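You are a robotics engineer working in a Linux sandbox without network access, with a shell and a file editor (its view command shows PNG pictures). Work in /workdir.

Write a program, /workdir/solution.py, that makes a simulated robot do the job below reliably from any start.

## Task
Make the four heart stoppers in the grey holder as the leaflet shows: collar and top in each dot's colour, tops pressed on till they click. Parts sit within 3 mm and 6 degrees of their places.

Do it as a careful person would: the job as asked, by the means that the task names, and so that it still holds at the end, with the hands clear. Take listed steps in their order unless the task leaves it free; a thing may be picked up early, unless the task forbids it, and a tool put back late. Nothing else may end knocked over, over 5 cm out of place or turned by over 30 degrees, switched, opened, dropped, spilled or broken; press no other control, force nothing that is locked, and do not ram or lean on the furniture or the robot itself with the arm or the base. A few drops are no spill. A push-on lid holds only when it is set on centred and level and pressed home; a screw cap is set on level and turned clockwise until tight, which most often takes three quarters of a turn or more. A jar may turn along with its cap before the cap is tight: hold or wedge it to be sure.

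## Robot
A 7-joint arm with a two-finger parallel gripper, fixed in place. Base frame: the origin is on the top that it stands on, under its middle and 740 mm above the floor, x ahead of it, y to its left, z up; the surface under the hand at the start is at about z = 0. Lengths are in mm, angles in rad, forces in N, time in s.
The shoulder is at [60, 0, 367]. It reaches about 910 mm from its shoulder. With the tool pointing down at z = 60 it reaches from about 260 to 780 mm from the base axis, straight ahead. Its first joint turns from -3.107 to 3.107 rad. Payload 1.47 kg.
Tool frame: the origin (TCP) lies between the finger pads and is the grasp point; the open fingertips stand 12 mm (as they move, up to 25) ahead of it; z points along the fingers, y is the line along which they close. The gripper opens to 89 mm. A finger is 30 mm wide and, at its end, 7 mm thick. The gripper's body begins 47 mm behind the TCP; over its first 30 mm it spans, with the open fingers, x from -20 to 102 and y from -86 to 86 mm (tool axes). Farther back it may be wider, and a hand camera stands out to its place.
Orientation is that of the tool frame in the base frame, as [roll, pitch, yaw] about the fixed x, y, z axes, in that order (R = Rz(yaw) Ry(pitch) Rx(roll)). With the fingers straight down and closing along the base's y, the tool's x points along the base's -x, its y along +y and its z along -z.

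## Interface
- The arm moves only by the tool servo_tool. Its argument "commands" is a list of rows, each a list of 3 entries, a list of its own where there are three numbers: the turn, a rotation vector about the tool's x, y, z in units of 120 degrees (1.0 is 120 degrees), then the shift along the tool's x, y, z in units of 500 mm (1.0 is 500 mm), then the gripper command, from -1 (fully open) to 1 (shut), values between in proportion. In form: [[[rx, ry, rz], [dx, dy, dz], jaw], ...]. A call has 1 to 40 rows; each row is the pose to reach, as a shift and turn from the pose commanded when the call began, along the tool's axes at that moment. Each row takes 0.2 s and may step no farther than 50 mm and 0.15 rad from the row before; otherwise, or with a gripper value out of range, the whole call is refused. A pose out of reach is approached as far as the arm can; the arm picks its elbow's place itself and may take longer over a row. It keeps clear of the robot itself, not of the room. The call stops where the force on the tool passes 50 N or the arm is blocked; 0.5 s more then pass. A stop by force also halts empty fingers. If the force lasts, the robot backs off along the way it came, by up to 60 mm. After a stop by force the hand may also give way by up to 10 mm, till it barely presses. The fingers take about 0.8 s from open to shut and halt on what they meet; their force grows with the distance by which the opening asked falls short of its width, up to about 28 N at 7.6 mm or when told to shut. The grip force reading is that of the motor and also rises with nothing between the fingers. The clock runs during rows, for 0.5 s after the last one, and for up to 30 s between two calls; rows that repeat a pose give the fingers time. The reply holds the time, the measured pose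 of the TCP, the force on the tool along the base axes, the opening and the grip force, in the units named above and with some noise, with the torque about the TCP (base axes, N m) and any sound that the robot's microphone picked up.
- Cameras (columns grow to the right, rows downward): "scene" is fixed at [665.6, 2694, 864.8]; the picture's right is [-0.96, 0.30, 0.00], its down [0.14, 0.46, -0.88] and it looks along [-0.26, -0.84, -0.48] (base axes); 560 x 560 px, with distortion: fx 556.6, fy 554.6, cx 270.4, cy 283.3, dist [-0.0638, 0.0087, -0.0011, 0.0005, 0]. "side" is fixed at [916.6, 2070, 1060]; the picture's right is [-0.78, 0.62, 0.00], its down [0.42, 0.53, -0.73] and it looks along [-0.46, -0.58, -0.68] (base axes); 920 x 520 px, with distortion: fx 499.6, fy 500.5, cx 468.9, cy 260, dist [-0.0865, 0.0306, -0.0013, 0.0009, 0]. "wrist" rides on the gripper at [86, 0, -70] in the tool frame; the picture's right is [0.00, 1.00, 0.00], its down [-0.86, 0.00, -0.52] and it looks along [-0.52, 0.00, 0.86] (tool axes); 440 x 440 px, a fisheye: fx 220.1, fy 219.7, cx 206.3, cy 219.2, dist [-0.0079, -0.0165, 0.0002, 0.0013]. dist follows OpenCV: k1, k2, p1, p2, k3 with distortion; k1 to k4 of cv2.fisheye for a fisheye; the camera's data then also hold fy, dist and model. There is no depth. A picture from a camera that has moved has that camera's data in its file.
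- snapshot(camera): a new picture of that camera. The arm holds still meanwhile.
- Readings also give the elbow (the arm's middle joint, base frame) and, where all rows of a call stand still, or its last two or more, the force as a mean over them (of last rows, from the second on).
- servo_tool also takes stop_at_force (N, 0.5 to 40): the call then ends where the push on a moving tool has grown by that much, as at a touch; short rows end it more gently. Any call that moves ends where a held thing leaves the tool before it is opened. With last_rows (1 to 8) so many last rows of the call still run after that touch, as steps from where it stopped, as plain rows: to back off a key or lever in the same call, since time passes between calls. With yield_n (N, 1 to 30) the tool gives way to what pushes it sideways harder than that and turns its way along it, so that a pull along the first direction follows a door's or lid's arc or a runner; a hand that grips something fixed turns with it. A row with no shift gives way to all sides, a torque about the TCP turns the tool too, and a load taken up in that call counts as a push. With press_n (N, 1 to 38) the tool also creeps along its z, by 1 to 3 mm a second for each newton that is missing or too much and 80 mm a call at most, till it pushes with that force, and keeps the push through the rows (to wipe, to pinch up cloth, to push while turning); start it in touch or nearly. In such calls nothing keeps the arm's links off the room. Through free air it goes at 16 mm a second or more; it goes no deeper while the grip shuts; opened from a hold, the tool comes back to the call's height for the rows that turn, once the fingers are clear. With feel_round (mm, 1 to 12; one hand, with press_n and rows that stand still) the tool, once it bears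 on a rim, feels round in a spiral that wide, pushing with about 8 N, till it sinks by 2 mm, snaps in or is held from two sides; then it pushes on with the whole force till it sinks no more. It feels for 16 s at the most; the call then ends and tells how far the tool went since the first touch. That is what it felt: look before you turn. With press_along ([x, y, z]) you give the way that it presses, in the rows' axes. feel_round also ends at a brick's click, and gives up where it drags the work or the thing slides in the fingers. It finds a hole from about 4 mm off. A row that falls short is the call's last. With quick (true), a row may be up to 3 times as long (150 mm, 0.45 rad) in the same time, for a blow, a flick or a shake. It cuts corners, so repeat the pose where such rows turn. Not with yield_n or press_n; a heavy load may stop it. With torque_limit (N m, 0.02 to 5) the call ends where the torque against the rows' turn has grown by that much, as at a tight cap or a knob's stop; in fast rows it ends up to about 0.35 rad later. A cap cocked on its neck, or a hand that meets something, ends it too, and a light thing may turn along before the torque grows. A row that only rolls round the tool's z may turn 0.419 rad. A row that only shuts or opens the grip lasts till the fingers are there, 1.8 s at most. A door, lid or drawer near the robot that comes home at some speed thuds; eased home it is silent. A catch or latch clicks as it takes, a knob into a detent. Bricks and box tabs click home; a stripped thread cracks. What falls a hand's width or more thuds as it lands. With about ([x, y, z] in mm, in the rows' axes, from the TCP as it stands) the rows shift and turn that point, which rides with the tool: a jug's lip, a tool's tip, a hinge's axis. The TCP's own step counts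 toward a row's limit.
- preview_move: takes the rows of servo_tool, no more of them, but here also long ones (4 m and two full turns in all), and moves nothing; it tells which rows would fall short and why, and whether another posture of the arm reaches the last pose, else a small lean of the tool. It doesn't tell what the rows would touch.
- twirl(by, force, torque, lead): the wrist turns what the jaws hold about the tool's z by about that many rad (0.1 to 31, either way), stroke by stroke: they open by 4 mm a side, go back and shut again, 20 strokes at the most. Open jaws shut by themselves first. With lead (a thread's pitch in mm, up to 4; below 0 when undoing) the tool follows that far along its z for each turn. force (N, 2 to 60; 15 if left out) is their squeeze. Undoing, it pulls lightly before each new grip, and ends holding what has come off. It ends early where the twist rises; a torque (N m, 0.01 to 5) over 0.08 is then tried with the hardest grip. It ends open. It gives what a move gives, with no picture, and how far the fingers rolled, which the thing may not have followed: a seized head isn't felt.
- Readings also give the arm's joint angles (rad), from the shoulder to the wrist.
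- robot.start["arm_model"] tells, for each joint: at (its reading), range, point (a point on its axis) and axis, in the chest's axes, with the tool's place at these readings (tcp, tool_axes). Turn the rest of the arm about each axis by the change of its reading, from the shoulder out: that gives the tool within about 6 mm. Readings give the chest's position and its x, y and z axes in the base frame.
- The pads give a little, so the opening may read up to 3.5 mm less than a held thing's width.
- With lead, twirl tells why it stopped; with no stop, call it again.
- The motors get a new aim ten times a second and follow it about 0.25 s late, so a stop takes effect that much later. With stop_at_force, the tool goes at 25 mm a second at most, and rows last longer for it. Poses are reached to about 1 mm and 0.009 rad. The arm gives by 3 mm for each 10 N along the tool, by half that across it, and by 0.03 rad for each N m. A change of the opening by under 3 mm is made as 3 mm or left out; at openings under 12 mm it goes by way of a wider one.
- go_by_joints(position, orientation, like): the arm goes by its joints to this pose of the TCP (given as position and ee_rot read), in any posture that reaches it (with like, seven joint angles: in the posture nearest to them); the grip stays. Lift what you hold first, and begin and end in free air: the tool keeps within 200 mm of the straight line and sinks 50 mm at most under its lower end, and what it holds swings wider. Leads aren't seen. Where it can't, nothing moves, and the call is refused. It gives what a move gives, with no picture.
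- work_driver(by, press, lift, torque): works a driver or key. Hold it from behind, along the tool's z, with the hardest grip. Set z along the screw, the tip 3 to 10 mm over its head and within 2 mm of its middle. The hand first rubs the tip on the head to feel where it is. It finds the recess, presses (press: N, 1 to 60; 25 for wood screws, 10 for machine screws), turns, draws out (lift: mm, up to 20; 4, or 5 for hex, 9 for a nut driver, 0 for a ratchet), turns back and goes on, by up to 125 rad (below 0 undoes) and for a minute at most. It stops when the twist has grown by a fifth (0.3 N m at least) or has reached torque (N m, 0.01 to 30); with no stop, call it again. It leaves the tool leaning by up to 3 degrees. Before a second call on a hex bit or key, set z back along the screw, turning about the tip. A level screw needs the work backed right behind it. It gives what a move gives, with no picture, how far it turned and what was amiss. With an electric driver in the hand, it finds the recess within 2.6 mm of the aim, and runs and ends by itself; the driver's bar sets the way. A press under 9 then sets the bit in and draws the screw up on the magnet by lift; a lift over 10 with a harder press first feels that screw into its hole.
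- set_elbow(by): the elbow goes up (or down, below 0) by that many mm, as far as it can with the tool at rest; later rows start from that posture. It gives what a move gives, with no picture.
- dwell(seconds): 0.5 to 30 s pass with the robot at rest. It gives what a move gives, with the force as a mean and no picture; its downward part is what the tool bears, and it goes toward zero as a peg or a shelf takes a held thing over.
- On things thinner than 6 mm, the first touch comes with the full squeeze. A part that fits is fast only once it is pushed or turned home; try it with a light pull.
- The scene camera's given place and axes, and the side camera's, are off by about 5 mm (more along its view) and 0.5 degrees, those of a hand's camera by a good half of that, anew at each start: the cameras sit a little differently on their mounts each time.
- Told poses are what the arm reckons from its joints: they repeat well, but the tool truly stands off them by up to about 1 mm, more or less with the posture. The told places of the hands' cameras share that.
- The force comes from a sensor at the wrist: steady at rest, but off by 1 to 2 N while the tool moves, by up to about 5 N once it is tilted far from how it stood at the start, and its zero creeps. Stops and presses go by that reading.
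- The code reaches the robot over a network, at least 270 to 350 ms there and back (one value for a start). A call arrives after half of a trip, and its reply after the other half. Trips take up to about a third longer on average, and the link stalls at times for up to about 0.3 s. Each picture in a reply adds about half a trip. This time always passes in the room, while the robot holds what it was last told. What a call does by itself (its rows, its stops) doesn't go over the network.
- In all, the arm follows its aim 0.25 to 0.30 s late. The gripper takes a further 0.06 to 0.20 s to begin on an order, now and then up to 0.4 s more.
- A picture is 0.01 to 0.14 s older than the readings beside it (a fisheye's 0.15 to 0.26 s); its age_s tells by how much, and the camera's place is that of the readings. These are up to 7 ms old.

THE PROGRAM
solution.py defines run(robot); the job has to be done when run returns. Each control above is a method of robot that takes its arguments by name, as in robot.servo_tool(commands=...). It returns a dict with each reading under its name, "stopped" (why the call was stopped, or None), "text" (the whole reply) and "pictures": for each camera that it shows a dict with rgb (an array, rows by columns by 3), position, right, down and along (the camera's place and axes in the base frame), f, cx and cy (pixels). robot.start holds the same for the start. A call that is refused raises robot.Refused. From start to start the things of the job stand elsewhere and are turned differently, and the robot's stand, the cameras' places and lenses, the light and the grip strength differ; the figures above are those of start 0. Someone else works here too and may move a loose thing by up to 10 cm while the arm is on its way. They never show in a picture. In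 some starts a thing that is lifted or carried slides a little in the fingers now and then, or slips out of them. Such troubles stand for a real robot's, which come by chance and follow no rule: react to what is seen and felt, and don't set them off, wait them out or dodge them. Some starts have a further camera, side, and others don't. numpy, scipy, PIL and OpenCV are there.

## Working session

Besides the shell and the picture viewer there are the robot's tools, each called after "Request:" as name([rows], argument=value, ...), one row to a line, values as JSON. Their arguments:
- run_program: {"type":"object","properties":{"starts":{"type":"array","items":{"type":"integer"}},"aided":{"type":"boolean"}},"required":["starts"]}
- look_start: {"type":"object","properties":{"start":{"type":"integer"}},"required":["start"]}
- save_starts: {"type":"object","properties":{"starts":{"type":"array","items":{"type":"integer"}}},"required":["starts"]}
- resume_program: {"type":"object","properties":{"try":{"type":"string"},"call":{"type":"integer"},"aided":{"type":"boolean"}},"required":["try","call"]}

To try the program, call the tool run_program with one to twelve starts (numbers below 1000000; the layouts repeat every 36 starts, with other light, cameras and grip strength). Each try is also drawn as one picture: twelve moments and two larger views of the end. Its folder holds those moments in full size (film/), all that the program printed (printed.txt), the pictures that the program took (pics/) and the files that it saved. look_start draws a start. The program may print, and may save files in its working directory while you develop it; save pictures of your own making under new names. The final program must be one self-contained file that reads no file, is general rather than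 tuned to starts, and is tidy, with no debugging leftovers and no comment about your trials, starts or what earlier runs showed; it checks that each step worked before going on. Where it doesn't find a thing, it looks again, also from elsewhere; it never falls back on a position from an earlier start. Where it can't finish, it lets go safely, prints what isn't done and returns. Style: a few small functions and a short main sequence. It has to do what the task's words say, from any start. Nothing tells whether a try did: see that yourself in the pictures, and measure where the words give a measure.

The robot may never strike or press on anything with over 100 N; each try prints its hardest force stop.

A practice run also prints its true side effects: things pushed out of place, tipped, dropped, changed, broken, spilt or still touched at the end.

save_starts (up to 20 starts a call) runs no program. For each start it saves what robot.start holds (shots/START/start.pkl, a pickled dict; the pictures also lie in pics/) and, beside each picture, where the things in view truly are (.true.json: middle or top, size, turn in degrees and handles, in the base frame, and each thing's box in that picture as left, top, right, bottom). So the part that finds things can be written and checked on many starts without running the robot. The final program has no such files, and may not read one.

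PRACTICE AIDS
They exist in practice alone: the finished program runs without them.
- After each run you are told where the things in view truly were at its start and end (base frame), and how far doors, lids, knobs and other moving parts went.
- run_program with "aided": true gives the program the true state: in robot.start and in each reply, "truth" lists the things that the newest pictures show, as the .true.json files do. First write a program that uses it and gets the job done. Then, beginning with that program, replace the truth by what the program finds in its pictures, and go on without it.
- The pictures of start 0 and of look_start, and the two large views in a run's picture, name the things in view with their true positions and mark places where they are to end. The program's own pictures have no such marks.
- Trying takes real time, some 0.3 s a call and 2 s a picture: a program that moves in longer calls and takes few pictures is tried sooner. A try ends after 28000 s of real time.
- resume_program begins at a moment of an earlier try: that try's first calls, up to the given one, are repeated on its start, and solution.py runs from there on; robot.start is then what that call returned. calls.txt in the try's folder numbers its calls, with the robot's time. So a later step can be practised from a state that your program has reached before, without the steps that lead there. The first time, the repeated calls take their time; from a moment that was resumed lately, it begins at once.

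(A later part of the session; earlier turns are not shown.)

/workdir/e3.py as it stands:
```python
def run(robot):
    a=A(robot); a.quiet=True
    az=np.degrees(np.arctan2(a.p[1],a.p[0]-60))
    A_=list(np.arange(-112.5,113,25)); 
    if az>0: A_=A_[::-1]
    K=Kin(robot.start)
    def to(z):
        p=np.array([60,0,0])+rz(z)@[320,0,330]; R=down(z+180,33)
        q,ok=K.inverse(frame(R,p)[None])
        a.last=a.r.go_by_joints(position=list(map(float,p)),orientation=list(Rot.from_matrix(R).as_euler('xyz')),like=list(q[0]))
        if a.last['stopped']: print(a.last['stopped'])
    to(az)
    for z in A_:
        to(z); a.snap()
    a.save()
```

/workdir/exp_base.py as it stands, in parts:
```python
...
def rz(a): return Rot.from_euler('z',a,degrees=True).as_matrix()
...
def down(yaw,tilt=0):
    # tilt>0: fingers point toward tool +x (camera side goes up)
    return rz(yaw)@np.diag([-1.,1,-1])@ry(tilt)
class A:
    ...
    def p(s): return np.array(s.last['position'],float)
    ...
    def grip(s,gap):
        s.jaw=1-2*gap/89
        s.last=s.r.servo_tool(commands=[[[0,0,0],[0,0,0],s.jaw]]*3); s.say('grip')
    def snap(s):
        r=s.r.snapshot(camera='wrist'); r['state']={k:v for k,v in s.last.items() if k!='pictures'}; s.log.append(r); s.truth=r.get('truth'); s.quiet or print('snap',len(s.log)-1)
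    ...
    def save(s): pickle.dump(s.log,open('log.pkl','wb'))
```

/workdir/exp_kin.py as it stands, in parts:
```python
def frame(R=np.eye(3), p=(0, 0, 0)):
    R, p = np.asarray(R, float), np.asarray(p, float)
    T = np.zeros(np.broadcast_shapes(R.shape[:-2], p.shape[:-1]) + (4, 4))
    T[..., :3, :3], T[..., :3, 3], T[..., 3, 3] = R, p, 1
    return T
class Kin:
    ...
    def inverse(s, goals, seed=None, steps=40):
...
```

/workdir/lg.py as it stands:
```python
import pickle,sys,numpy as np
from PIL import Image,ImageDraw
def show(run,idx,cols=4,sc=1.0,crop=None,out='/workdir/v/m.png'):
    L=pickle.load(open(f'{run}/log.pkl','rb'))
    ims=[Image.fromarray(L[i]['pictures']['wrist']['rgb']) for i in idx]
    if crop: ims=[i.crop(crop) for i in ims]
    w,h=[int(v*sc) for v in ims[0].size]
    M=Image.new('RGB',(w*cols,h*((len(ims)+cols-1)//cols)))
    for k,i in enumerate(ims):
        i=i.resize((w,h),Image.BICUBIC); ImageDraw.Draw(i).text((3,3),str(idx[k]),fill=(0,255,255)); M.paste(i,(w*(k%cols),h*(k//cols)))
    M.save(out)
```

Request:
run_program(starts=[72,73,74,75,76,77,78,79,80,81,82,83], aided=true)

```text
start 72: the program crashed; ended at 8 s after 4 calls; force stops 0; side effects: none; picture: runs/009_start72/film.png
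truly, at the start (base frame, mm): stopper holder middle [530.0, 169.0, 20.0], turned -132.0 degrees; steel stopper middle [394.0, 166.0, 36.0], turned -174.0 degrees; red collar middle [483.0, 356.0, 6.0], turned -20.0 degrees; steel stopper middle [453.0, 255.0, 36.0], turned 89.0 degrees; yellow collar middle [714.0, 167.0, 6.0], turned 172.0 degrees; steel stopper middle [633.0, 80.0, 36.0], turned 64.0 degrees; teal collar middle [651.0, 151.0, 6.0], turned -33.0 degrees; steel stopper middle [653.0, 358.0, 36.0], turned -47.0 degrees; purple collar middle [602.0, 441.0, 6.0], turned 143.0 degrees; red heart top middle [557.0, 80.0, 10.0], turned 45.0 degrees; yellow heart top middle [403.0, -142.0, 10.0], turned 172.0 degrees; teal heart top middle [515.0, 30.0, 10.0], turned -69.0 degrees; purple heart top middle [303.0, -127.0, 10.0], turned 7.0 degrees; peg board middle [377.0, -2.0, 14.0], turned -135.0 degrees; stopper leaflet middle [799.0, 56.0, 133.0], turned -134.0 degrees; drilled block middle [748.0, 263.0, 19.0], turned -135.0 degrees
truly, at the end (base frame, mm): stopper holder middle [530.0, 169.0, 20.0], turned -132.0 degrees; steel stopper middle [394.0, 166.0, 36.0], turned -174.0 degrees; red collar middle [483.0, 356.0, 6.0], turned -20.0 degrees; steel stopper middle [453.0, 255.0, 36.0], turned 89.0 degrees; steel stopper middle [633.0, 80.0, 36.0], turned 64.0 degrees; teal collar middle [651.0, 151.0, 6.0], turned -33.0 degrees; steel stopper middle [653.0, 358.0, 36.0], turned -47.0 degrees; purple collar middle [602.0, 441.0, 6.0], turned 143.0 degrees; red heart top middle [557.0, 80.0, 10.0], turned 45.0 degrees; yellow heart top middle [403.0, -142.0, 10.0], turned 172.0 degrees; teal heart top middle [515.0, 30.0, 10.0], turned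 -69.0 degrees; purple heart top middle [303.0, -127.0, 10.0], turned 7.0 degrees; poured panel middle [-67.0, -371.0, 52.0], turned -135.0 degrees; poured panel middle [-35.0, -403.0, 52.0], turned -135.0 degrees; poured panel middle [-4.0, -435.0, 52.0], turned -135.0 degrees; poured panel middle [28.0, -467.0, 52.0], turned -135.0 degrees
Traceback (most recent call last):
  File "solution.py", line 91, in run
    to(z); a.snap()
    ~~^^^
  File "solution.py", line 87, in to
    a.last=a.r.go_by_joints(position=list(map(float,p)),orientation=list(Rot.from_matrix(R).as_euler('xyz')),like=list(q[0]))
           ~~~~~~~~~~~~~~~~^^^^^^^^^^^^^^^^^^^^^^^^^^^^^^^^^^^^^^^^^^^^^^^^^^^^^^^^^^^^^^^^^^^^^^^^^^^^^^^^^^^^^^^^^^^^^^^^^^
Refused: it found no way there; nothing moved

start 73: the program crashed; ended at 17 s after 14 calls; force stops 0; side effects: none; picture: runs/009_start73/film.png
truly, at the start (base frame, mm): stopper holder middle [159.0, 384.0, 20.0], turned -91.0 degrees; steel stopper middle [412.0, 668.0, 36.0], turned -169.0 degrees; red collar middle [-46.0, 510.0, 6.0], turned -72.0 degrees; steel stopper middle [259.0, 499.0, 36.0], turned 112.0 degrees; yellow collar middle [259.0, 774.0, 6.0], turned -90.0 degrees; steel stopper middle [81.0, 537.0, 36.0], turned 37.0 degrees; teal collar middle [292.0, 350.0, 6.0], turned -128.0 degrees; steel stopper middle [87.0, 422.0, 36.0], turned -77.0 degrees; purple collar middle [122.0, 654.0, 6.0], turned 12.0 degrees; red heart top middle [215.0, 184.0, 26.0], turned 37.0 degrees; yellow heart top middle [31.0, 394.0, 10.0], turned -123.0 degrees; teal heart top middle [301.0, 145.0, 10.0], turned -43.0 degrees; purple heart top middle [260.0, 245.0, 16.0], turned 11.0 degrees; peg board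 middle [176.0, 167.0, 14.0], turned -91.0 degrees; stopper leaflet middle [432.0, 400.0, 133.0], turned -90.0 degrees; drilled block middle [243.0, 615.0, 19.0], turned -90.0 degrees
truly, at the end (base frame, mm): stopper holder middle [159.0, 384.0, 20.0], turned -91.0 degrees; steel stopper middle [412.0, 668.0, 36.0], turned -169.0 degrees; red collar middle [-46.0, 510.0, 6.0], turned -72.0 degrees; steel stopper middle [259.0, 499.0, 36.0], turned 112.0 degrees; yellow collar middle [259.0, 774.0, 6.0], turned -90.0 degrees; steel stopper middle [81.0, 537.0, 36.0], turned 37.0 degrees; teal collar middle [292.0, 350.0, 6.0], turned -128.0 degrees; steel stopper middle [87.0, 422.0, 36.0], turned -77.0 degrees; purple collar middle [122.0, 654.0, 6.0], turned 12.0 degrees; red heart top middle [215.0, 184.0, 26.0], turned 37.0 degrees; yellow heart top middle [31.0, 394.0, 10.0], turned -123.0 degrees; teal heart top middle [301.0, 145.0, 10.0], turned -43.0 degrees; purple heart top middle [260.0, 245.0, 16.0], turned 11.0 degrees; peg board middle [176.0, 167.0, 14.0], turned -91.0 degrees
Traceback (most recent call last):
  File "solution.py", line 91, in run
    to(z); a.snap()
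    ~~^^^
  File "solution.py", line 87, in to
    a.last=a.r.go_by_joints(position=list(map(float,p)),orientation=list(Rot.from_matrix(R).as_euler('xyz')),like=list(q[0]))
           ~~~~~~~~~~~~~~~~^^^^^^^^^^^^^^^^^^^^^^^^^^^^^^^^^^^^^^^^^^^^^^^^^^^^^^^^^^^^^^^^^^^^^^^^^^^^^^^^^^^^^^^^^^^^^^^^^^
Refused: it found no way there; nothing moved

start 74: the program crashed; ended at 17 s after 14 calls; force stops 0; side effects: none; picture: runs/009_start74/film.png
truly, at the start (base frame, mm): stopper holder middle [437.0, 34.0, 20.0], turned -118.0 degrees; steel stopper middle [783.0, 91.0, 36.0], turned 157.0 degrees; red collar middle [501.0, -98.0, 6.0], turned -161.0 degrees; steel stopper middle [438.0, 254.0, 36.0], turned -155.0 degrees; yellow collar middle [614.0, 181.0, 6.0], turned 146.0 degrees; steel stopper middle [624.0, 347.0, 36.0], turned 110.0 degrees; teal collar middle [757.0, 304.0, 6.0], turned 150.0 degrees; steel stopper middle [541.0, -25.0, 36.0], turned -168.0 degrees; purple collar middle [340.0, 166.0, 6.0], turned -13.0 degrees; red heart top middle [298.0, -119.0, 26.0], turned -4.0 degrees; yellow heart top middle [417.0, -191.0, 10.0], turned 14.0 degrees; teal heart top middle [203.0, -228.0, 10.0], turned 1.0 degrees; purple heart top middle [332.0, -298.0, 10.0], turned 46.0 degrees
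truly, at the end (base frame, mm): stopper holder middle [437.0, 34.0, 20.0], turned -118.0 degrees; steel stopper middle [783.0, 91.0, 36.0], turned 157.0 degrees; red collar middle [501.0, -98.0, 6.0], turned -161.0 degrees; steel stopper middle [438.0, 254.0, 36.0], turned -155.0 degrees; yellow collar middle [614.0, 181.0, 6.0], turned 146.0 degrees; steel stopper middle [624.0, 347.0, 36.0], turned 110.0 degrees; teal collar middle [757.0, 304.0, 6.0], turned 150.0 degrees; steel stopper middle [541.0, -25.0, 36.0], turned -168.0 degrees; purple collar middle [340.0, 166.0, 6.0], turned -13.0 degrees; red heart top middle [298.0, -119.0, 26.0], turned -4.0 degrees; yellow heart top middle [417.0, -191.0, 10.0], turned 14.0 degrees; teal heart top middle [203.0, -228.0, 10.0], turned 1.0 degrees; purple heart top middle [332.0, -298.0, 10.0], turned 46.0 degrees; peg board middle [270.0, -109.0, 14.0], turned -134.0 degrees; stopper leaflet middle [652.0, -173.0, 133.0], turned -135.0 degrees
Traceback (most recent call last):
  File "solution.py", line 91, in run
    to(z); a.snap()
    ~~^^^
  File "solution.py", line 87, in to
    a.last=a.r.go_by_joints(position=list(map(float,p)),orientation=list(Rot.from_matrix(R).as_euler('xyz')),like=list(q[0]))
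           ~~~~~~~~~~~~~~~~^^^^^^^^^^^^^^^^^^^^^^^^^^^^^^^^^^^^^^^^^^^^^^^^^^^^^^^^^^^^^^^^^^^^^^^^^^^^^^^^^^^^^^^^^^^^^^^^^^
Refused: it found no way there; nothing moved

start 75: the program crashed; ended at 18 s after 14 calls; force stops 0; side effects: none; picture: runs/009_start75/film.png
truly, at the start (base frame, mm): stopper holder middle [328.0, 289.0, 20.0], turned 19.0 degrees; steel stopper middle [229.0, 406.0, 36.0], turned 3.0 degrees; red collar middle [124.0, 511.0, 6.0], turned -124.0 degrees; steel stopper middle [408.0, 158.0, 36.0], turned -49.0 degrees; yellow collar middle [248.0, 568.0, 6.0], turned 0.0 degrees; steel stopper middle [155.0, 335.0, 36.0], turned 157.0 degrees; teal collar middle [231.0, 477.0, 6.0], turned 153.0 degrees; steel stopper middle [423.0, 591.0, 36.0], turned 16.0 degrees; purple collar middle [176.0, 175.0, 6.0], turned -158.0 degrees; red heart top middle [275.0, -132.0, 15.0], turned 154.0 degrees; yellow heart top middle [419.0, -91.0, 10.0], turned -164.0 degrees; teal heart top middle [307.0, -176.0, 10.0], turned -88.0 degrees; purple heart top middle [312.0, 48.0, 20.0], turned 162.0 degrees; stopper leaflet middle [581.0, 238.0, 133.0], turned -91.0 degrees; peg board middle [252.0, -43.0, 14.0], turned -73.0 degrees; drilled block middle [393.0, 465.0, 19.0], turned -90.0 degrees
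truly, at the end (base frame, mm): stopper holder middle [328.0, 289.0, 20.0], turned 19.0 degrees; steel stopper middle [229.0, 406.0, 36.0], turned 3.0 degrees; red collar middle [124.0, 511.0, 6.0], turned -124.0 degrees; steel stopper middle [408.0, 158.0, 36.0], turned -49.0 degrees; yellow collar middle [248.0, 568.0, 6.0], turned 0.0 degrees; steel stopper middle [155.0, 335.0, 36.0], turned 157.0 degrees; teal collar middle [231.0, 477.0, 6.0], turned 153.0 degrees; steel stopper middle [423.0, 591.0, 36.0], turned 16.0 degrees; purple collar middle [176.0, 175.0, 6.0], turned -158.0 degrees; red heart top middle [275.0, -132.0, 15.0], turned 154.0 degrees; yellow heart top middle [419.0, -91.0, 10.0], turned -164.0 degrees; teal heart top middle [307.0, -176.0, 10.0], turned -88.0 degrees; purple heart top middle [312.0, 48.0, 20.0], turned 162.0 degrees; peg board middle [252.0, -43.0, 14.0], turned -73.0 degrees; stopper leaflet middle [581.0, 238.0, 133.0], turned -91.0 degrees
Traceback (most recent call last):
  File "solution.py", line 91, in run
    to(z); a.snap()
    ~~^^^
  File "solution.py", line 87, in to
    a.last=a.r.go_by_joints(position=list(map(float,p)),orientation=list(Rot.from_matrix(R).as_euler('xyz')),like=list(q[0]))
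           ~~~~~~~~~~~~~~~~^^^^^^^^^^^^^^^^^^^^^^^^^^^^^^^^^^^^^^^^^^^^^^^^^^^^^^^^^^^^^^^^^^^^^^^^^^^^^^^^^^^^^^^^^^^^^^^^^^
Refused: it found no way there; nothing moved

start 76: the program crashed; ended at 18 s after 14 calls; force stops 0; side effects: none; picture: runs/009_start76/film.png
truly, at the start (base frame, mm): stopper holder middle [208.0, 300.0, 20.0], turned -90.0 degrees; steel stopper middle [76.0, 497.0, 36.0], turned -116.0 degrees; red collar middle [318.0, 270.0, 6.0], turned -166.0 degrees; steel stopper middle [56.0, 617.0, 36.0], turned -133.0 degrees; yellow collar middle [48.0, 384.0, 6.0], turned -132.0 degrees; steel stopper middle [412.0, 550.0, 36.0], turned -111.0 degrees; teal collar middle [129.0, 355.0, 6.0], turned -143.0 degrees; steel stopper middle [183.0, 509.0, 36.0], turned 35.0 degrees; purple collar middle [315.0, 333.0, 6.0], turned -168.0 degrees; red heart top middle [349.0, 4.0, 10.0], turned -151.0 degrees; yellow heart top middle [286.0, 176.0, 10.0], turned -7.0 degrees; teal heart top middle [106.0, 351.0, 18.0], turned -91.0 degrees; purple heart top middle [33.0, 301.0, 10.0], turned -75.0 degrees; stopper leaflet middle [482.0, 300.0, 133.0], turned -90.0 degrees; drilled block middle [293.0, 515.0, 19.0], turned -90.0 degrees; peg board middle [218.0, 65.0, 14.0], turned -90.0 degrees
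truly, at the end (base frame, mm): stopper holder middle [208.0, 300.0, 20.0], turned -90.0 degrees; steel stopper middle [76.0, 497.0, 36.0], turned -116.0 degrees; red collar middle [318.0, 270.0, 6.0], turned -166.0 degrees; steel stopper middle [56.0, 617.0, 36.0], turned -133.0 degrees; yellow collar middle [48.0, 384.0, 6.0], turned -132.0 degrees; steel stopper middle [412.0, 550.0, 36.0], turned -111.0 degrees; teal collar middle [129.0, 355.0, 6.0], turned -143.0 degrees; steel stopper middle [183.0, 509.0, 36.0], turned 35.0 degrees; purple collar middle [315.0, 333.0, 6.0], turned -168.0 degrees; red heart top middle [349.0, 4.0, 10.0], turned -151.0 degrees; yellow heart top middle [286.0, 176.0, 10.0], turned -7.0 degrees; teal heart top middle [106.0, 351.0, 18.0], turned -91.0 degrees; purple heart top middle [33.0, 301.0, 10.0], turned -75.0 degrees; peg board middle [218.0, 65.0, 14.0], turned -90.0 degrees
Traceback (most recent call last):
  File "solution.py", line 91, in run
    to(z); a.snap()
    ~~^^^
  File "solution.py", line 87, in to
    a.last=a.r.go_by_joints(position=list(map(float,p)),orientation=list(Rot.from_matrix(R).as_euler('xyz')),like=list(q[0]))
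           ~~~~~~~~~~~~~~~~^^^^^^^^^^^^^^^^^^^^^^^^^^^^^^^^^^^^^^^^^^^^^^^^^^^^^^^^^^^^^^^^^^^^^^^^^^^^^^^^^^^^^^^^^^^^^^^^^^
Refused: it found no way there; nothing moved

start 77: the program crashed; ended at 18 s after 14 calls; force stops 0; side effects: none; picture: runs/009_start77/film.png
truly, at the start (base frame, mm): stopper holder middle [423.0, -51.0, 20.0], turned -145.0 degrees; steel stopper middle [652.0, 39.0, 36.0], turned -19.0 degrees; red collar middle [304.0, 19.0, 6.0], turned 115.0 degrees; steel stopper middle [238.0, 117.0, 36.0], turned 103.0 degrees; yellow collar middle [604.0, 170.0, 6.0], turned 51.0 degrees; steel stopper middle [418.0, 170.0, 36.0], turned 102.0 degrees; teal collar middle [589.0, 256.0, 6.0], turned -74.0 degrees; steel stopper middle [522.0, 264.0, 36.0], turned -55.0 degrees; purple collar middle [407.0, 244.0, 6.0], turned 26.0 degrees; red heart top middle [230.0, -252.0, 10.0], turned 150.0 degrees; yellow heart top middle [271.0, 25.0, 15.0], turned -2.0 degrees; teal heart top middle [115.0, -260.0, 10.0], turned -119.0 degrees; purple heart top middle [182.0, -300.0, 10.0], turned 8.0 degrees; drilled block middle [571.0, 86.0, 19.0], turned -135.0 degrees; stopper leaflet middle [520.0, -209.0, 133.0], turned -137.0 degrees
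truly, at the end (base frame, mm): stopper holder middle [423.0, -51.0, 20.0], turned -145.0 degrees; steel stopper middle [652.0, 39.0, 36.0], turned -19.0 degrees; red collar middle [304.0, 19.0, 6.0], turned 115.0 degrees; steel stopper middle [238.0, 117.0, 36.0], turned 103.0 degrees; yellow collar middle [604.0, 170.0, 6.0], turned 51.0 degrees; steel stopper middle [418.0, 170.0, 36.0], turned 102.0 degrees; teal collar middle [589.0, 256.0, 6.0], turned -74.0 degrees; steel stopper middle [522.0, 264.0, 36.0], turned -55.0 degrees; purple collar middle [407.0, 244.0, 6.0], turned 26.0 degrees; red heart top middle [230.0, -252.0, 10.0], turned 150.0 degrees; yellow heart top middle [271.0, 25.0, 15.0], turned -2.0 degrees; teal heart top middle [115.0, -260.0, 10.0], turned -119.0 degrees; purple heart top middle [182.0, -300.0, 10.0], turned 8.0 degrees; stopper leaflet middle [520.0, -209.0, 133.0], turned -137.0 degrees; peg board middle [178.0, -160.0, 14.0], turned -140.0 degrees; drilled block middle [571.0, 86.0, 19.0], turned -135.0 degrees
Traceback (most recent call last):
  File "solution.py", line 91, in run
    to(z); a.snap()
    ~~^^^
  File "solution.py", line 87, in to
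    a.last=a.r.go_by_joints(position=list(map(float,p)),orientation=list(Rot.from_matrix(R).as_euler('xyz')),like=list(q[0]))
           ~~~~~~~~~~~~~~~~^^^^^^^^^^^^^^^^^^^^^^^^^^^^^^^^^^^^^^^^^^^^^^^^^^^^^^^^^^^^^^^^^^^^^^^^^^^^^^^^^^^^^^^^^^^^^^^^^^
Refused: it found no way there; nothing moved

start 78: the program crashed; ended at 8 s after 4 calls; force stops 0; side effects: none; picture: runs/009_start78/film.png
truly, at the start (base frame, mm): stopper holder middle [418.0, 14.0, 20.0], turned 30.0 degrees; steel stopper middle [512.0, 206.0, 36.0], turned -34.0 degrees; red collar middle [268.0, 102.0, 6.0], turned -153.0 degrees; steel stopper middle [656.0, 194.0, 36.0], turned -179.0 degrees; yellow collar middle [386.0, 292.0, 6.0], turned 107.0 degrees; steel stopper middle [558.0, 339.0, 36.0], turned 161.0 degrees; teal collar middle [365.0, 181.0, 6.0], turned 110.0 degrees; steel stopper middle [276.0, 225.0, 36.0], turned -141.0 degrees; purple collar middle [472.0, 292.0, 6.0], turned 56.0 degrees; red heart top middle [286.0, -151.0, 20.0], turned 45.0 degrees; yellow heart top middle [287.0, 129.0, 15.0], turned -86.0 degrees; teal heart top middle [163.0, -90.0, 41.0], turned -123.0 degrees; purple heart top middle [182.0, -234.0, 10.0], turned -50.0 degrees; stopper leaflet middle [599.0, -138.0, 133.0], turned -132.0 degrees; drilled block middle [607.0, 122.0, 19.0], turned -135.0 degrees; peg board middle [223.0, -97.0, 14.0], turned -138.0 degrees
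truly, at the end (base frame, mm): stopper holder middle [418.0, 14.0, 20.0], turned 30.0 degrees; steel stopper middle [512.0, 206.0, 36.0], turned -34.0 degrees; steel stopper middle [656.0, 194.0, 36.0], turned -179.0 degrees; yellow collar middle [386.0, 292.0, 6.0], turned 107.0 degrees; steel stopper middle [558.0, 339.0, 36.0], turned 161.0 degrees; teal collar middle [365.0, 181.0, 6.0], turned 110.0 degrees; steel stopper middle [276.0, 225.0, 36.0], turned -141.0 degrees; purple collar middle [472.0, 292.0, 6.0], turned 56.0 degrees; red heart top middle [286.0, -151.0, 20.0], turned 45.0 degrees; yellow heart top middle [287.0, 129.0, 15.0], turned -86.0 degrees; teal heart top middle [163.0, -90.0, 41.0], turned -123.0 degrees; purple heart top middle [182.0, -234.0, 10.0], turned -50.0 degrees; poured panel middle [-209.0, -513.0, 52.0], turned -135.0 degrees; poured panel middle [-177.0, -544.0, 52.0], turned -135.0 degrees; poured panel middle [-145.0, -576.0, 52.0], turned -135.0 degrees; poured panel middle [-113.0, -608.0, 52.0], turned -135.0 degrees
Traceback (most recent call last):
  File "solution.py", line 91, in run
    to(z); a.snap()
    ~~^^^
  File "solution.py", line 87, in to
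    a.last=a.r.go_by_joints(position=list(map(float,p)),orientation=list(Rot.from_matrix(R).as_euler('xyz')),like=list(q[0]))
           ~~~~~~~~~~~~~~~~^^^^^^^^^^^^^^^^^^^^^^^^^^^^^^^^^^^^^^^^^^^^^^^^^^^^^^^^^^^^^^^^^^^^^^^^^^^^^^^^^^^^^^^^^^^^^^^^^^
Refused: it found no way there; nothing moved

start 79: the program crashed; ended at 0 s after 1 calls; force stops 0; side effects: none; picture: runs/009_start79/film.png
truly, at the start (base frame, mm): stopper holder middle [455.0, -282.0, 20.0], turned 178.0 degrees; steel stopper middle [814.0, -380.0, 36.0], turned 121.0 degrees; red collar middle [410.0, -435.0, 6.0], turned -162.0 degrees; steel stopper middle [256.0, -420.0, 36.0], turned 10.0 degrees; yellow collar middle [760.0, -218.0, 6.0], turned 66.0 degrees; steel stopper middle [746.0, -406.0, 36.0], turned 44.0 degrees; teal collar middle [626.0, -124.0, 6.0], turned -80.0 degrees; steel stopper middle [480.0, -371.0, 36.0], turned -108.0 degrees; purple collar middle [693.0, -263.0, 6.0], turned 141.0 degrees; red heart top middle [91.0, -369.0, 10.0], turned 174.0 degrees; yellow heart top middle [541.0, -167.0, 10.0], turned -164.0 degrees; teal heart top middle [196.0, -253.0, 41.0], turned -162.0 degrees; purple heart top middle [121.0, -433.0, 10.0], turned 67.0 degrees; peg board middle [239.0, -295.0, 14.0], turned -177.0 degrees; stopper leaflet middle [450.0, -582.0, 133.0], turned 180.0 degrees
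truly, at the end (base frame, mm): stopper holder middle [455.0, -282.0, 20.0], turned 178.0 degrees; steel stopper middle [814.0, -380.0, 36.0], turned 121.0 degrees; red collar middle [410.0, -435.0, 6.0], turned -162.0 degrees; steel stopper middle [256.0, -420.0, 36.0], turned 10.0 degrees; yellow collar middle [760.0, -218.0, 6.0], turned 66.0 degrees; steel stopper middle [746.0, -406.0, 36.0], turned 44.0 degrees; teal collar middle [626.0, -124.0, 6.0], turned -80.0 degrees; steel stopper middle [480.0, -371.0, 36.0], turned -108.0 degrees; purple collar middle [693.0, -263.0, 6.0], turned 141.0 degrees; red heart top middle [91.0, -369.0, 10.0], turned 174.0 degrees; yellow heart top middle [541.0, -167.0, 10.0], turned -164.0 degrees; teal heart top middle [196.0, -253.0, 41.0], turned -162.0 degrees; purple heart top middle [121.0, -433.0, 10.0], turned 67.0 degrees; peg board middle [239.0, -295.0, 14.0], turned -177.0 degrees; stopper leaflet middle [450.0, -582.0, 133.0], turned 180.0 degrees
Traceback (most recent call last):
  File "solution.py", line 89, in run
    to(az)
    ~~^^^^
  File "solution.py", line 87, in to
    a.last=a.r.go_by_joints(position=list(map(float,p)),orientation=list(Rot.from_matrix(R).as_euler('xyz')),like=list(q[0]))
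           ~~~~~~~~~~~~~~~~^^^^^^^^^^^^^^^^^^^^^^^^^^^^^^^^^^^^^^^^^^^^^^^^^^^^^^^^^^^^^^^^^^^^^^^^^^^^^^^^^^^^^^^^^^^^^^^^^^
Refused: it found no way there; nothing moved

start 80: the program crashed; ended at 9 s after 4 calls; force stops 0; side effects: none; picture: runs/009_start80/film.png
truly, at the start (base frame, mm): stopper holder middle [520.0, 279.0, 20.0], turned -3.0 degrees; steel stopper middle [398.0, 166.0, 36.0], turned -137.0 degrees; red collar middle [257.0, 272.0, 6.0], turned 110.0 degrees; steel stopper middle [202.0, 445.0, 36.0], turned -15.0 degrees; yellow collar middle [611.0, 178.0, 6.0], turned 114.0 degrees; steel stopper middle [244.0, 376.0, 36.0], turned 93.0 degrees; teal collar middle [573.0, 423.0, 6.0], turned 79.0 degrees; steel stopper middle [255.0, 186.0, 36.0], turned -63.0 degrees; purple collar middle [463.0, 409.0, 6.0], turned 84.0 degrees; red heart top middle [429.0, 387.0, 10.0], turned -53.0 degrees; yellow heart top middle [487.0, 424.0, 17.0], turned -172.0 degrees; teal heart top middle [854.0, 200.0, 41.0], turned 44.0 degrees; purple heart top middle [711.0, 285.0, 10.0], turned 161.0 degrees
truly, at the end (base frame, mm): stopper holder middle [520.0, 279.0, 20.0], turned -3.0 degrees; steel stopper middle [398.0, 166.0, 36.0], turned -137.0 degrees; red collar middle [257.0, 272.0, 6.0], turned 110.0 degrees; steel stopper middle [202.0, 445.0, 36.0], turned -15.0 degrees; yellow collar middle [611.0, 178.0, 6.0], turned 114.0 degrees; steel stopper middle [244.0, 376.0, 36.0], turned 93.0 degrees; teal collar middle [573.0, 423.0, 6.0], turned 79.0 degrees; steel stopper middle [255.0, 186.0, 36.0], turned -63.0 degrees; purple collar middle [463.0, 409.0, 6.0], turned 84.0 degrees; red heart top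 middle [429.0, 387.0, 10.0], turned -53.0 degrees; yellow heart top middle [487.0, 424.0, 17.0], turned -172.0 degrees; teal heart top middle [854.0, 200.0, 41.0], turned 44.0 degrees; purple heart top middle [711.0, 285.0, 10.0], turned 161.0 degrees
Traceback (most recent call last):
  File "solution.py", line 91, in run
    to(z); a.snap()
    ~~^^^
  File "solution.py", line 87, in to
    a.last=a.r.go_by_joints(position=list(map(float,p)),orientation=list(Rot.from_matrix(R).as_euler('xyz')),like=list(q[0]))
           ~~~~~~~~~~~~~~~~^^^^^^^^^^^^^^^^^^^^^^^^^^^^^^^^^^^^^^^^^^^^^^^^^^^^^^^^^^^^^^^^^^^^^^^^^^^^^^^^^^^^^^^^^^^^^^^^^^
Refused: it found no way there; nothing moved

start 81: the program crashed; ended at 0 s after 1 calls; force stops 0; side effects: none; picture: runs/009_start81/film.png
truly, at the start (base frame, mm): stopper holder middle [303.0, -210.0, 20.0], turned 175.0 degrees; steel stopper middle [404.0, -298.0, 36.0], turned -69.0 degrees; red collar middle [316.0, -32.0, 6.0], turned 149.0 degrees; steel stopper middle [555.0, -170.0, 36.0], turned -150.0 degrees; yellow collar middle [612.0, -361.0, 6.0], turned -136.0 degrees; steel stopper middle [644.0, -200.0, 36.0], turned -60.0 degrees; teal collar middle [386.0, -44.0, 6.0], turned 78.0 degrees; steel stopper middle [525.0, 75.0, 36.0], turned 152.0 degrees; purple collar middle [339.0, -310.0, 6.0], turned 147.0 degrees; red heart top middle [29.0, -196.0, 26.0], turned 17.0 degrees; yellow heart top middle [123.0, -246.0, 18.0], turned -30.0 degrees; teal heart top middle [-31.0, -292.0, 10.0], turned 154.0 degrees; purple heart top middle [211.0, -350.0, 10.0], turned 87.0 degrees; stopper leaflet middle [300.0, -482.0, 133.0], turned 180.0 degrees; drilled block middle [515.0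, -293.0, 19.0], turned 180.0 degrees
truly, at the end (base frame, mm): stopper holder middle [303.0, -210.0, 20.0], turned 175.0 degrees; steel stopper middle [404.0, -298.0, 36.0], turned -69.0 degrees; red collar middle [316.0, -32.0, 6.0], turned 149.0 degrees; steel stopper middle [555.0, -170.0, 36.0], turned -150.0 degrees; yellow collar middle [612.0, -361.0, 6.0], turned -136.0 degrees; steel stopper middle [644.0, -200.0, 36.0], turned -60.0 degrees; teal collar middle [386.0, -44.0, 6.0], turned 78.0 degrees; steel stopper middle [525.0, 75.0, 36.0], turned 152.0 degrees; purple collar middle [339.0, -310.0, 6.0], turned 147.0 degrees; red heart top middle [29.0, -196.0, 26.0], turned 17.0 degrees; yellow heart top middle [123.0, -246.0, 18.0], turned -30.0 degrees; teal heart top middle [-31.0, -292.0, 10.0], turned 154.0 degrees; purple heart top middle [211.0, -350.0, 10.0], turned 87.0 degrees; stopper leaflet middle [300.0, -482.0, 133.0], turned 180.0 degrees; drilled block middle [515.0, -293.0, 19.0], turned 180.0 degrees
Traceback (most recent call last):
  File "solution.py", line 89, in run
    to(az)
    ~~^^^^
  File "solution.py", line 87, in to
    a.last=a.r.go_by_joints(position=list(map(float,p)),orientation=list(Rot.from_matrix(R).as_euler('xyz')),like=list(q[0]))
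           ~~~~~~~~~~~~~~~~^^^^^^^^^^^^^^^^^^^^^^^^^^^^^^^^^^^^^^^^^^^^^^^^^^^^^^^^^^^^^^^^^^^^^^^^^^^^^^^^^^^^^^^^^^^^^^^^^^
Refused: it found no way there; nothing moved

start 82: the program crashed; ended at 18 s after 14 calls; force stops 0; side effects: none; picture: runs/009_start82/film.png
truly, at the start (base frame, mm): stopper holder middle [469.0, 33.0, 20.0], turned 134.0 degrees; steel stopper middle [550.0, 174.0, 36.0], turned -134.0 degrees; red collar middle [646.0, 286.0, 6.0], turned -109.0 degrees; steel stopper middle [586.0, 48.0, 36.0], turned 48.0 degrees; yellow collar middle [637.0, 25.0, 6.0], turned -53.0 degrees; steel stopper middle [598.0, 256.0, 36.0], turned 38.0 degrees; teal collar middle [759.0, 242.0, 6.0], turned 120.0 degrees; steel stopper middle [505.0, 374.0, 36.0], turned -11.0 degrees; purple collar middle [529.0, 83.0, 6.0], turned 129.0 degrees; red heart top middle [339.0, -291.0, 10.0], turned -37.0 degrees; yellow heart top middle [310.0, -53.0, 26.0], turned 12.0 degrees; teal heart top middle [464.0, -80.0, 10.0], turned -107.0 degrees; purple heart top middle [441.0, 183.0, 10.0], turned -93.0 degrees; peg board middle [272.0, -19.0, 14.0], turned -120.0 degrees; stopper leaflet middle [656.0, -158.0, 133.0], turned -137.0 degrees
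truly, at the end (base frame, mm): stopper holder middle [469.0, 33.0, 20.0], turned 134.0 degrees; steel stopper middle [550.0, 174.0, 36.0], turned -134.0 degrees; red collar middle [646.0, 286.0, 6.0], turned -109.0 degrees; steel stopper middle [586.0, 48.0, 36.0], turned 48.0 degrees; yellow collar middle [637.0, 25.0, 6.0], turned -53.0 degrees; steel stopper middle [598.0, 256.0, 36.0], turned 38.0 degrees; teal collar middle [759.0, 242.0, 6.0], turned 120.0 degrees; steel stopper middle [505.0, 374.0, 36.0], turned -11.0 degrees; purple collar middle [529.0, 83.0, 6.0], turned 129.0 degrees; red heart top middle [339.0, -291.0, 10.0], turned -37.0 degrees; yellow heart top middle [310.0, -53.0, 26.0], turned 12.0 degrees; teal heart top middle [464.0, -80.0, 10.0], turned -107.0 degrees; purple heart top middle [441.0, 183.0, 10.0], turned -93.0 degrees; peg board middle [272.0, -19.0, 14.0], turned -120.0 degrees; stopper leaflet middle [656.0, -158.0, 133.0], turned -137.0 degrees
Traceback (most recent call last):
  File "solution.py", line 91, in run
    to(z); a.snap()
    ~~^^^
  File "solution.py", line 87, in to
    a.last=a.r.go_by_joints(position=list(map(float,p)),orientation=list(Rot.from_matrix(R).as_euler('xyz')),like=list(q[0]))
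           ~~~~~~~~~~~~~~~~^^^^^^^^^^^^^^^^^^^^^^^^^^^^^^^^^^^^^^^^^^^^^^^^^^^^^^^^^^^^^^^^^^^^^^^^^^^^^^^^^^^^^^^^^^^^^^^^^^
Refused: it found no way there; nothing moved

start 83: the program crashed; ended at 19 s after 14 calls; force stops 0; side effects: none; picture: runs/009_start83/film.png
truly, at the start (base frame, mm): stopper holder middle [241.0, 299.0, 20.0], turned -84.0 degrees; steel stopper middle [209.0, 506.0, 36.0], turned -20.0 degrees; red collar middle [143.0, 319.0, 6.0], turned -78.0 degrees; steel stopper middle [364.0, 125.0, 36.0], turned -133.0 degrees; yellow collar middle [364.0, 626.0, 6.0], turned -90.0 degrees; steel stopper middle [122.0, 270.0, 36.0], turned 6.0 degrees; teal collar middle [342.0, 301.0, 6.0], turned 76.0 degrees; steel stopper middle [239.0, 663.0, 36.0], turned 40.0 degrees; purple collar middle [84.0, 479.0, 6.0], turned -93.0 degrees; red heart top middle [319.0, 127.0, 15.0], turned -77.0 degrees; yellow heart top middle [77.0, 347.0, 10.0], turned 172.0 degrees; teal heart top middle [255.0, 104.0, 26.0], turned -83.0 degrees; purple heart top middle [323.0, -32.0, 10.0], turned 156.0 degrees; stopper leaflet middle [525.0, 287.0, 133.0], turned -90.0 degrees; peg board middle [232.0, 47.0, 14.0], turned -96.0 degrees
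truly, at the end (base frame, mm): stopper holder middle [241.0, 299.0, 20.0], turned -84.0 degrees; steel stopper middle [209.0, 506.0, 36.0], turned -20.0 degrees; red collar middle [143.0, 319.0, 6.0], turned -78.0 degrees; steel stopper middle [364.0, 125.0, 36.0], turned -133.0 degrees; yellow collar middle [364.0, 626.0, 6.0], turned -90.0 degrees; steel stopper middle [122.0, 270.0, 36.0], turned 6.0 degrees; teal collar middle [342.0, 301.0, 6.0], turned 76.0 degrees; steel stopper middle [239.0, 663.0, 36.0], turned 40.0 degrees; purple collar middle [84.0, 479.0, 6.0], turned -93.0 degrees; red heart top middle [319.0, 127.0, 15.0], turned -77.0 degrees; yellow heart top middle [77.0, 347.0, 10.0], turned 172.0 degrees; teal heart top middle [255.0, 104.0, 26.0], turned -83.0 degrees; purple heart top middle [323.0, -32.0, 10.0], turned 156.0 degrees; peg board middle [232.0, 47.0, 14.0], turned -96.0 degrees
Traceback (most recent call last):
  File "solution.py", line 91, in run
    to(z); a.snap()
    ~~^^^
  File "solution.py", line 87, in to
    a.last=a.r.go_by_joints(position=list(map(float,p)),orientation=list(Rot.from_matrix(R).as_euler('xyz')),like=list(q[0]))
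           ~~~~~~~~~~~~~~~~^^^^^^^^^^^^^^^^^^^^^^^^^^^^^^^^^^^^^^^^^^^^^^^^^^^^^^^^^^^^^^^^^^^^^^^^^^^^^^^^^^^^^^^^^^^^^^^^^^
Refused: it found no way there; nothing moved
```

```bash
cd /workdir; python3 -c "
from lg import *
show('runs/009_start79',range(6),3,1.0)"
```

```text
Traceback (most recent call last):
  File "<string>", line 3, in <module>
    show('runs/009_start79',range(6),3,1.0)
    ~~~~^^^^^^^^^^^^^^^^^^^^^^^^^^^^^^^^^^^
  File "/workdir/lg.py", line 4, in show
    L=pickle.load(open(f'{run}/log.pkl','rb'))
                  ~~~~^^^^^^^^^^^^^^^^^^^^^^^
FileNotFoundError: [Errno 2] No such file or directory: 'runs/009_start79/log.pkl'
```

View /workdir/v/m.png

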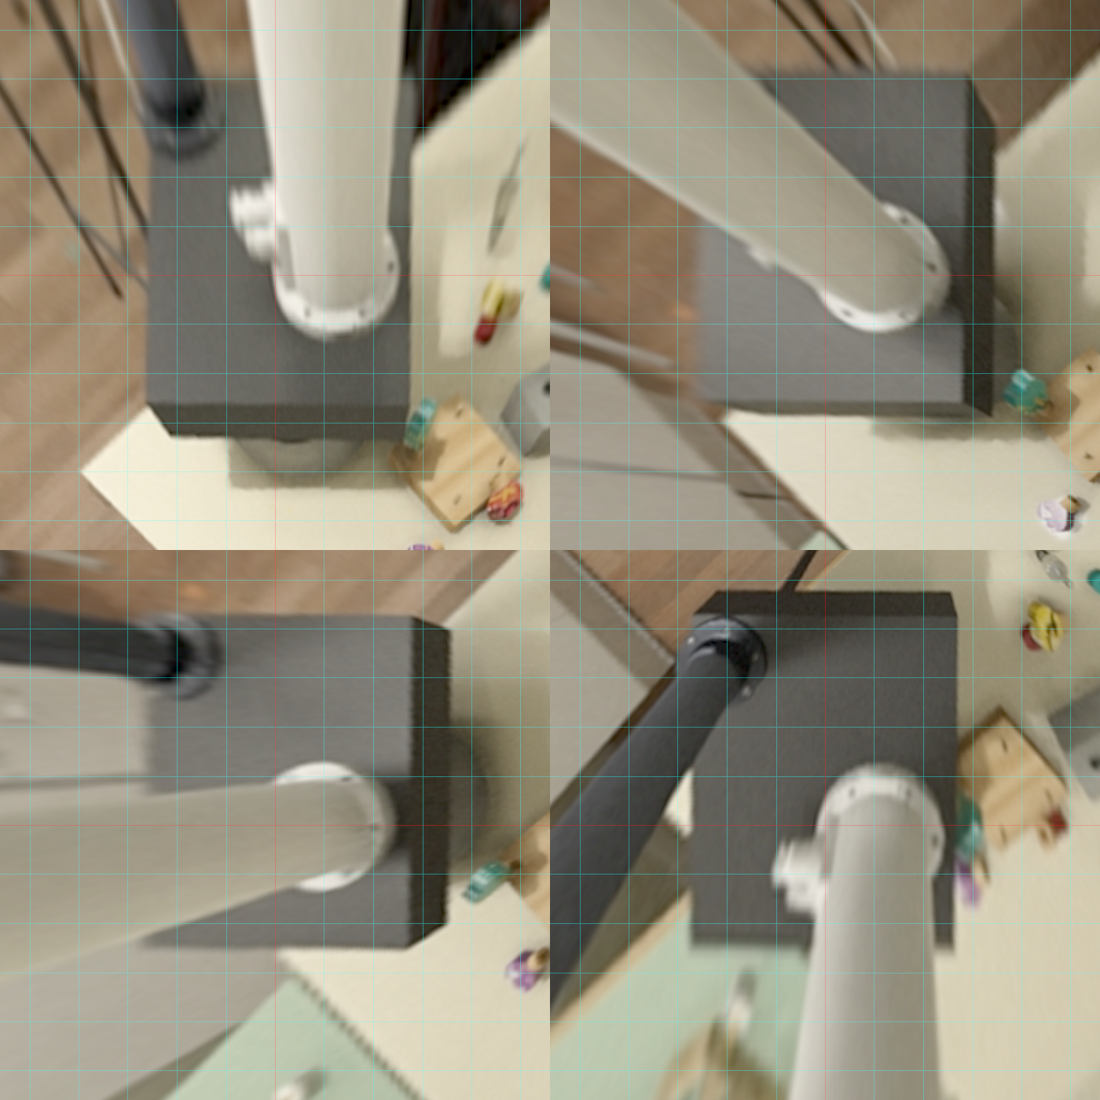

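```bash
cd /workdir
sed -i 's/\[320,0,330\]; R=down(z+180,33)/[360,0,330]; R=down(z+sg*90)/; s/    K=Kin(robot.start)/    K=Kin(robot.start); sg=1 if az<0 else -1; a.grip(0)/; s/a.quiet=True/a.quiet=True; a.say=lambda t:None/' e3.py; cat exp_base.py exp_kin.py e3.py > solution.py; rm -rf runs/009_*
```

```text
(no output)
```

Request:
run_program(starts=[73,79], aided=true)

```text
start 73: the program ran to its end; ended at 28 s after 22 calls; force stops 0; side effects: none; picture: runs/010_start73/film.png
truly, at the start (base frame, mm): stopper holder middle [159.0, 384.0, 20.0], turned -91.0 degrees; steel stopper middle [412.0, 668.0, 36.0], turned -169.0 degrees; red collar middle [-46.0, 510.0, 6.0], turned -72.0 degrees; steel stopper middle [259.0, 499.0, 36.0], turned 112.0 degrees; yellow collar middle [259.0, 774.0, 6.0], turned -90.0 degrees; steel stopper middle [81.0, 537.0, 36.0], turned 37.0 degrees; teal collar middle [292.0, 350.0, 6.0], turned -128.0 degrees; steel stopper middle [87.0, 422.0, 36.0], turned -77.0 degrees; purple collar middle [122.0, 654.0, 6.0], turned 12.0 degrees; red heart top middle [215.0, 184.0, 26.0], turned 37.0 degrees; yellow heart top middle [31.0, 394.0, 10.0], turned -123.0 degrees; teal heart top middle [301.0, 145.0, 10.0], turned -43.0 degrees; purple heart top middle [260.0, 245.0, 16.0], turned 11.0 degrees; peg board middle [176.0, 167.0, 14.0], turned -91.0 degrees; stopper leaflet middle [432.0, 400.0, 133.0], turned -90.0 degrees; drilled block middle [243.0, 615.0, 19.0], turned -90.0 degrees
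truly, at the end (base frame, mm): stopper holder middle [159.0, 384.0, 20.0], turned -91.0 degrees; steel stopper middle [412.0, 668.0, 36.0], turned -169.0 degrees; red collar middle [-46.0, 510.0, 6.0], turned -72.0 degrees; steel stopper middle [259.0, 499.0, 36.0], turned 112.0 degrees; yellow collar middle [259.0, 774.0, 6.0], turned -90.0 degrees; steel stopper middle [81.0, 537.0, 36.0], turned 37.0 degrees; teal collar middle [292.0, 350.0, 6.0], turned -128.0 degrees; steel stopper middle [87.0, 422.0, 36.0], turned -77.0 degrees; purple collar middle [122.0, 654.0, 6.0], turned 12.0 degrees; red heart top middle [215.0, 184.0, 26.0], turned 37.0 degrees; yellow heart top middle [31.0, 394.0, 10.0], turned -123.0 degrees; teal heart top middle [301.0, 145.0, 10.0], turned -43.0 degrees; purple heart top middle [260.0, 245.0, 16.0], turned 11.0 degrees; poured panel middle [115.0, -410.0, 52.0], turned -90.0 degrees; poured panel middle [160.0, -410.0, 52.0], turned -90.0 degrees; poured panel middle [205.0, -410.0, 52.0], turned -90.0 degrees

start 79: the program ran to its end; ended at 29 s after 22 calls; force stops 0; side effects: none; picture: runs/010_start79/film.png
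truly, at the start (base frame, mm): stopper holder middle [455.0, -282.0, 20.0], turned 178.0 degrees; steel stopper middle [814.0, -380.0, 36.0], turned 121.0 degrees; red collar middle [410.0, -435.0, 6.0], turned -162.0 degrees; steel stopper middle [256.0, -420.0, 36.0], turned 10.0 degrees; yellow collar middle [760.0, -218.0, 6.0], turned 66.0 degrees; steel stopper middle [746.0, -406.0, 36.0], turned 44.0 degrees; teal collar middle [626.0, -124.0, 6.0], turned -80.0 degrees; steel stopper middle [480.0, -371.0, 36.0], turned -108.0 degrees; purple collar middle [693.0, -263.0, 6.0], turned 141.0 degrees; red heart top middle [91.0, -369.0, 10.0], turned 174.0 degrees; yellow heart top middle [541.0, -167.0, 10.0], turned -164.0 degrees; teal heart top middle [196.0, -253.0, 41.0], turned -162.0 degrees; purple heart top middle [121.0, -433.0, 10.0], turned 67.0 degrees; peg board middle [239.0, -295.0, 14.0], turned -177.0 degrees; stopper leaflet middle [450.0, -582.0, 133.0], turned 180.0 degrees
truly, at the end (base frame, mm): stopper holder middle [455.0, -282.0, 20.0], turned 178.0 degrees; steel stopper middle [814.0, -380.0, 36.0], turned 121.0 degrees; red collar middle [410.0, -435.0, 6.0], turned -162.0 degrees; steel stopper middle [256.0, -420.0, 36.0], turned 10.0 degrees; yellow collar middle [760.0, -218.0, 6.0], turned 66.0 degrees; steel stopper middle [746.0, -406.0, 36.0], turned 44.0 degrees; teal collar middle [626.0, -124.0, 6.0], turned -80.0 degrees; steel stopper middle [480.0, -371.0, 36.0], turned -108.0 degrees; purple collar middle [693.0, -263.0, 6.0], turned 141.0 degrees; red heart top middle [91.0, -369.0, 10.0], turned 174.0 degrees; yellow heart top middle [541.0, -167.0, 10.0], turned -164.0 degrees; teal heart top middle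 [196.0, -253.0, 41.0], turned -162.0 degrees; purple heart top middle [121.0, -433.0, 10.0], turned 67.0 degrees
```

```bash
cd /workdir; ls -d runs/*79; python3 -c "
from lg import *
import glob
show(glob.glob('runs/*79')[0],range(6),3,1.0)"
```

```text
runs/010_start79
```

View /workdir/v/m.png

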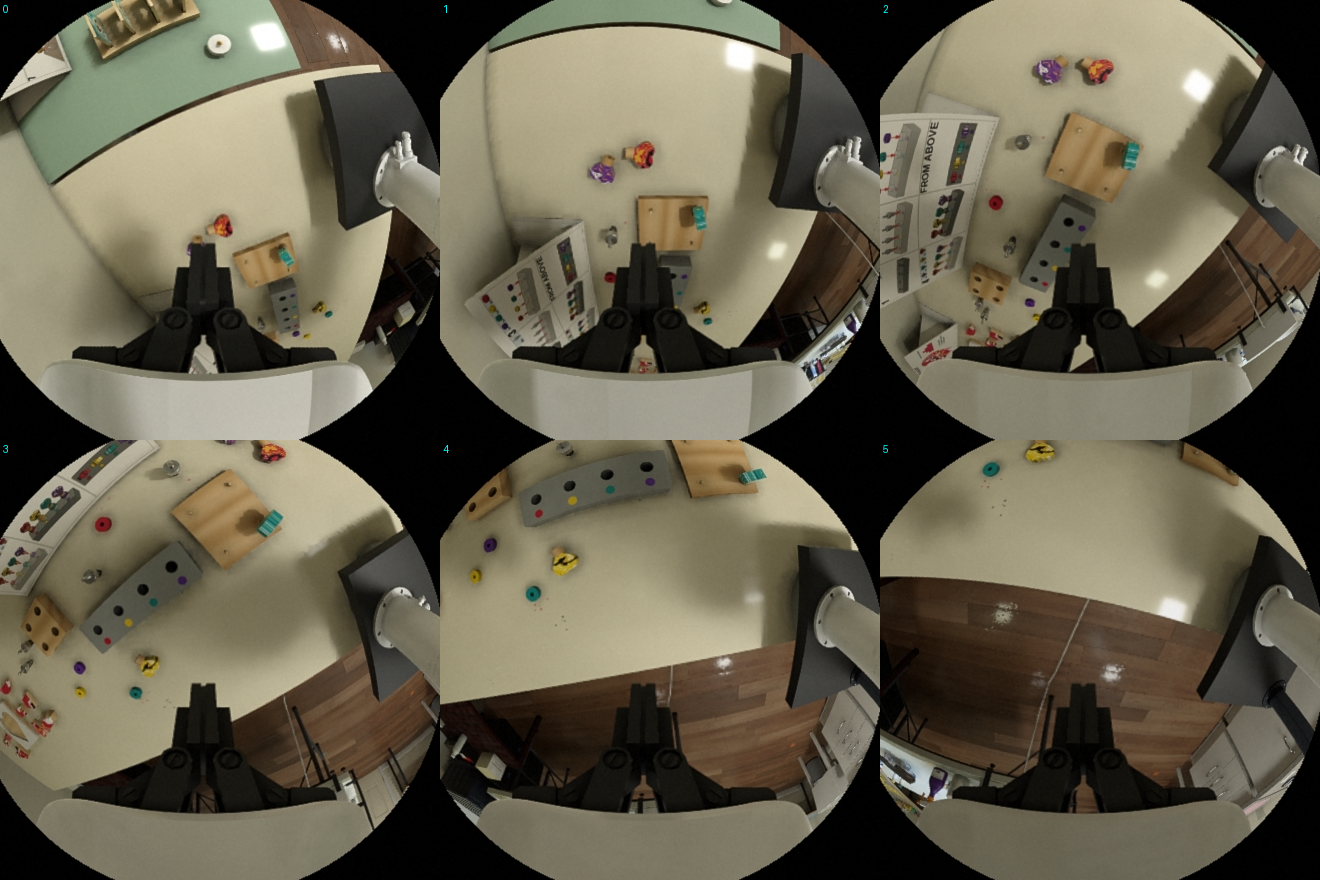

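```bash
cd /workdir; cat > e3.py <<'E'
def run(robot):
    a=A(robot); a.quiet=True; a.say=lambda t:None
    az=np.degrees(np.arctan2(a.p[1],a.p[0]-60))
    A_=list(np.arange(-112.5,113,25)); 
    if az>0: A_=A_[::-1]
    K=Kin(robot.start); sg=1 if az<0 else -1; a.grip(0)
    def gj(p,R):
        q,ok=K.inverse(frame(R,p)[None])
        try: a.last=a.r.go_by_joints(position=list(map(float,p)),orientation=list(Rot.from_matrix(R).as_euler('xyz')),like=list(q[0]))
        except robot.Refused: print('refused',p); return
        if a.last['stopped']: print(a.last['stopped'])
    def to(z,r=360,h=330,sg=sg): gj(np.array([60,0,0])+rz(z)@[r,0,h],down(z+sg*90))
    to(az)
    for z in A_:
        to(z); a.snap()
    T={t['name']:t for l in a.log for t in l['truth']}
    L=T['stopper leaflet']; H=T['stopper holder']; n=rz(L['yaw'])@[0,-1,0]; h=np.array(H['centre'])
    hz=np.degrees(np.arctan2(h[1],h[0]-60)); to(hz)
    for k in (-135,-45,45,135):
        R=down(hz+180+k); gj(h*[1,1,0]+[0,0,150]-R[:,0]*30,R); a.snap()
    to(hz,sg=-sg)
    for z in hz+np.arange(-60,61,20):
        v=(np.array([60,0,0])+rz(z)@[600,0,0]-L['centre'])@n-96
        if 100<v<520: to(z,600,250,-sg); a.snap()
    a.save()
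E
cat exp_base.py exp_kin.py e3.py > solution.py; rm -rf runs/010_*
```

```text
(no output)
```

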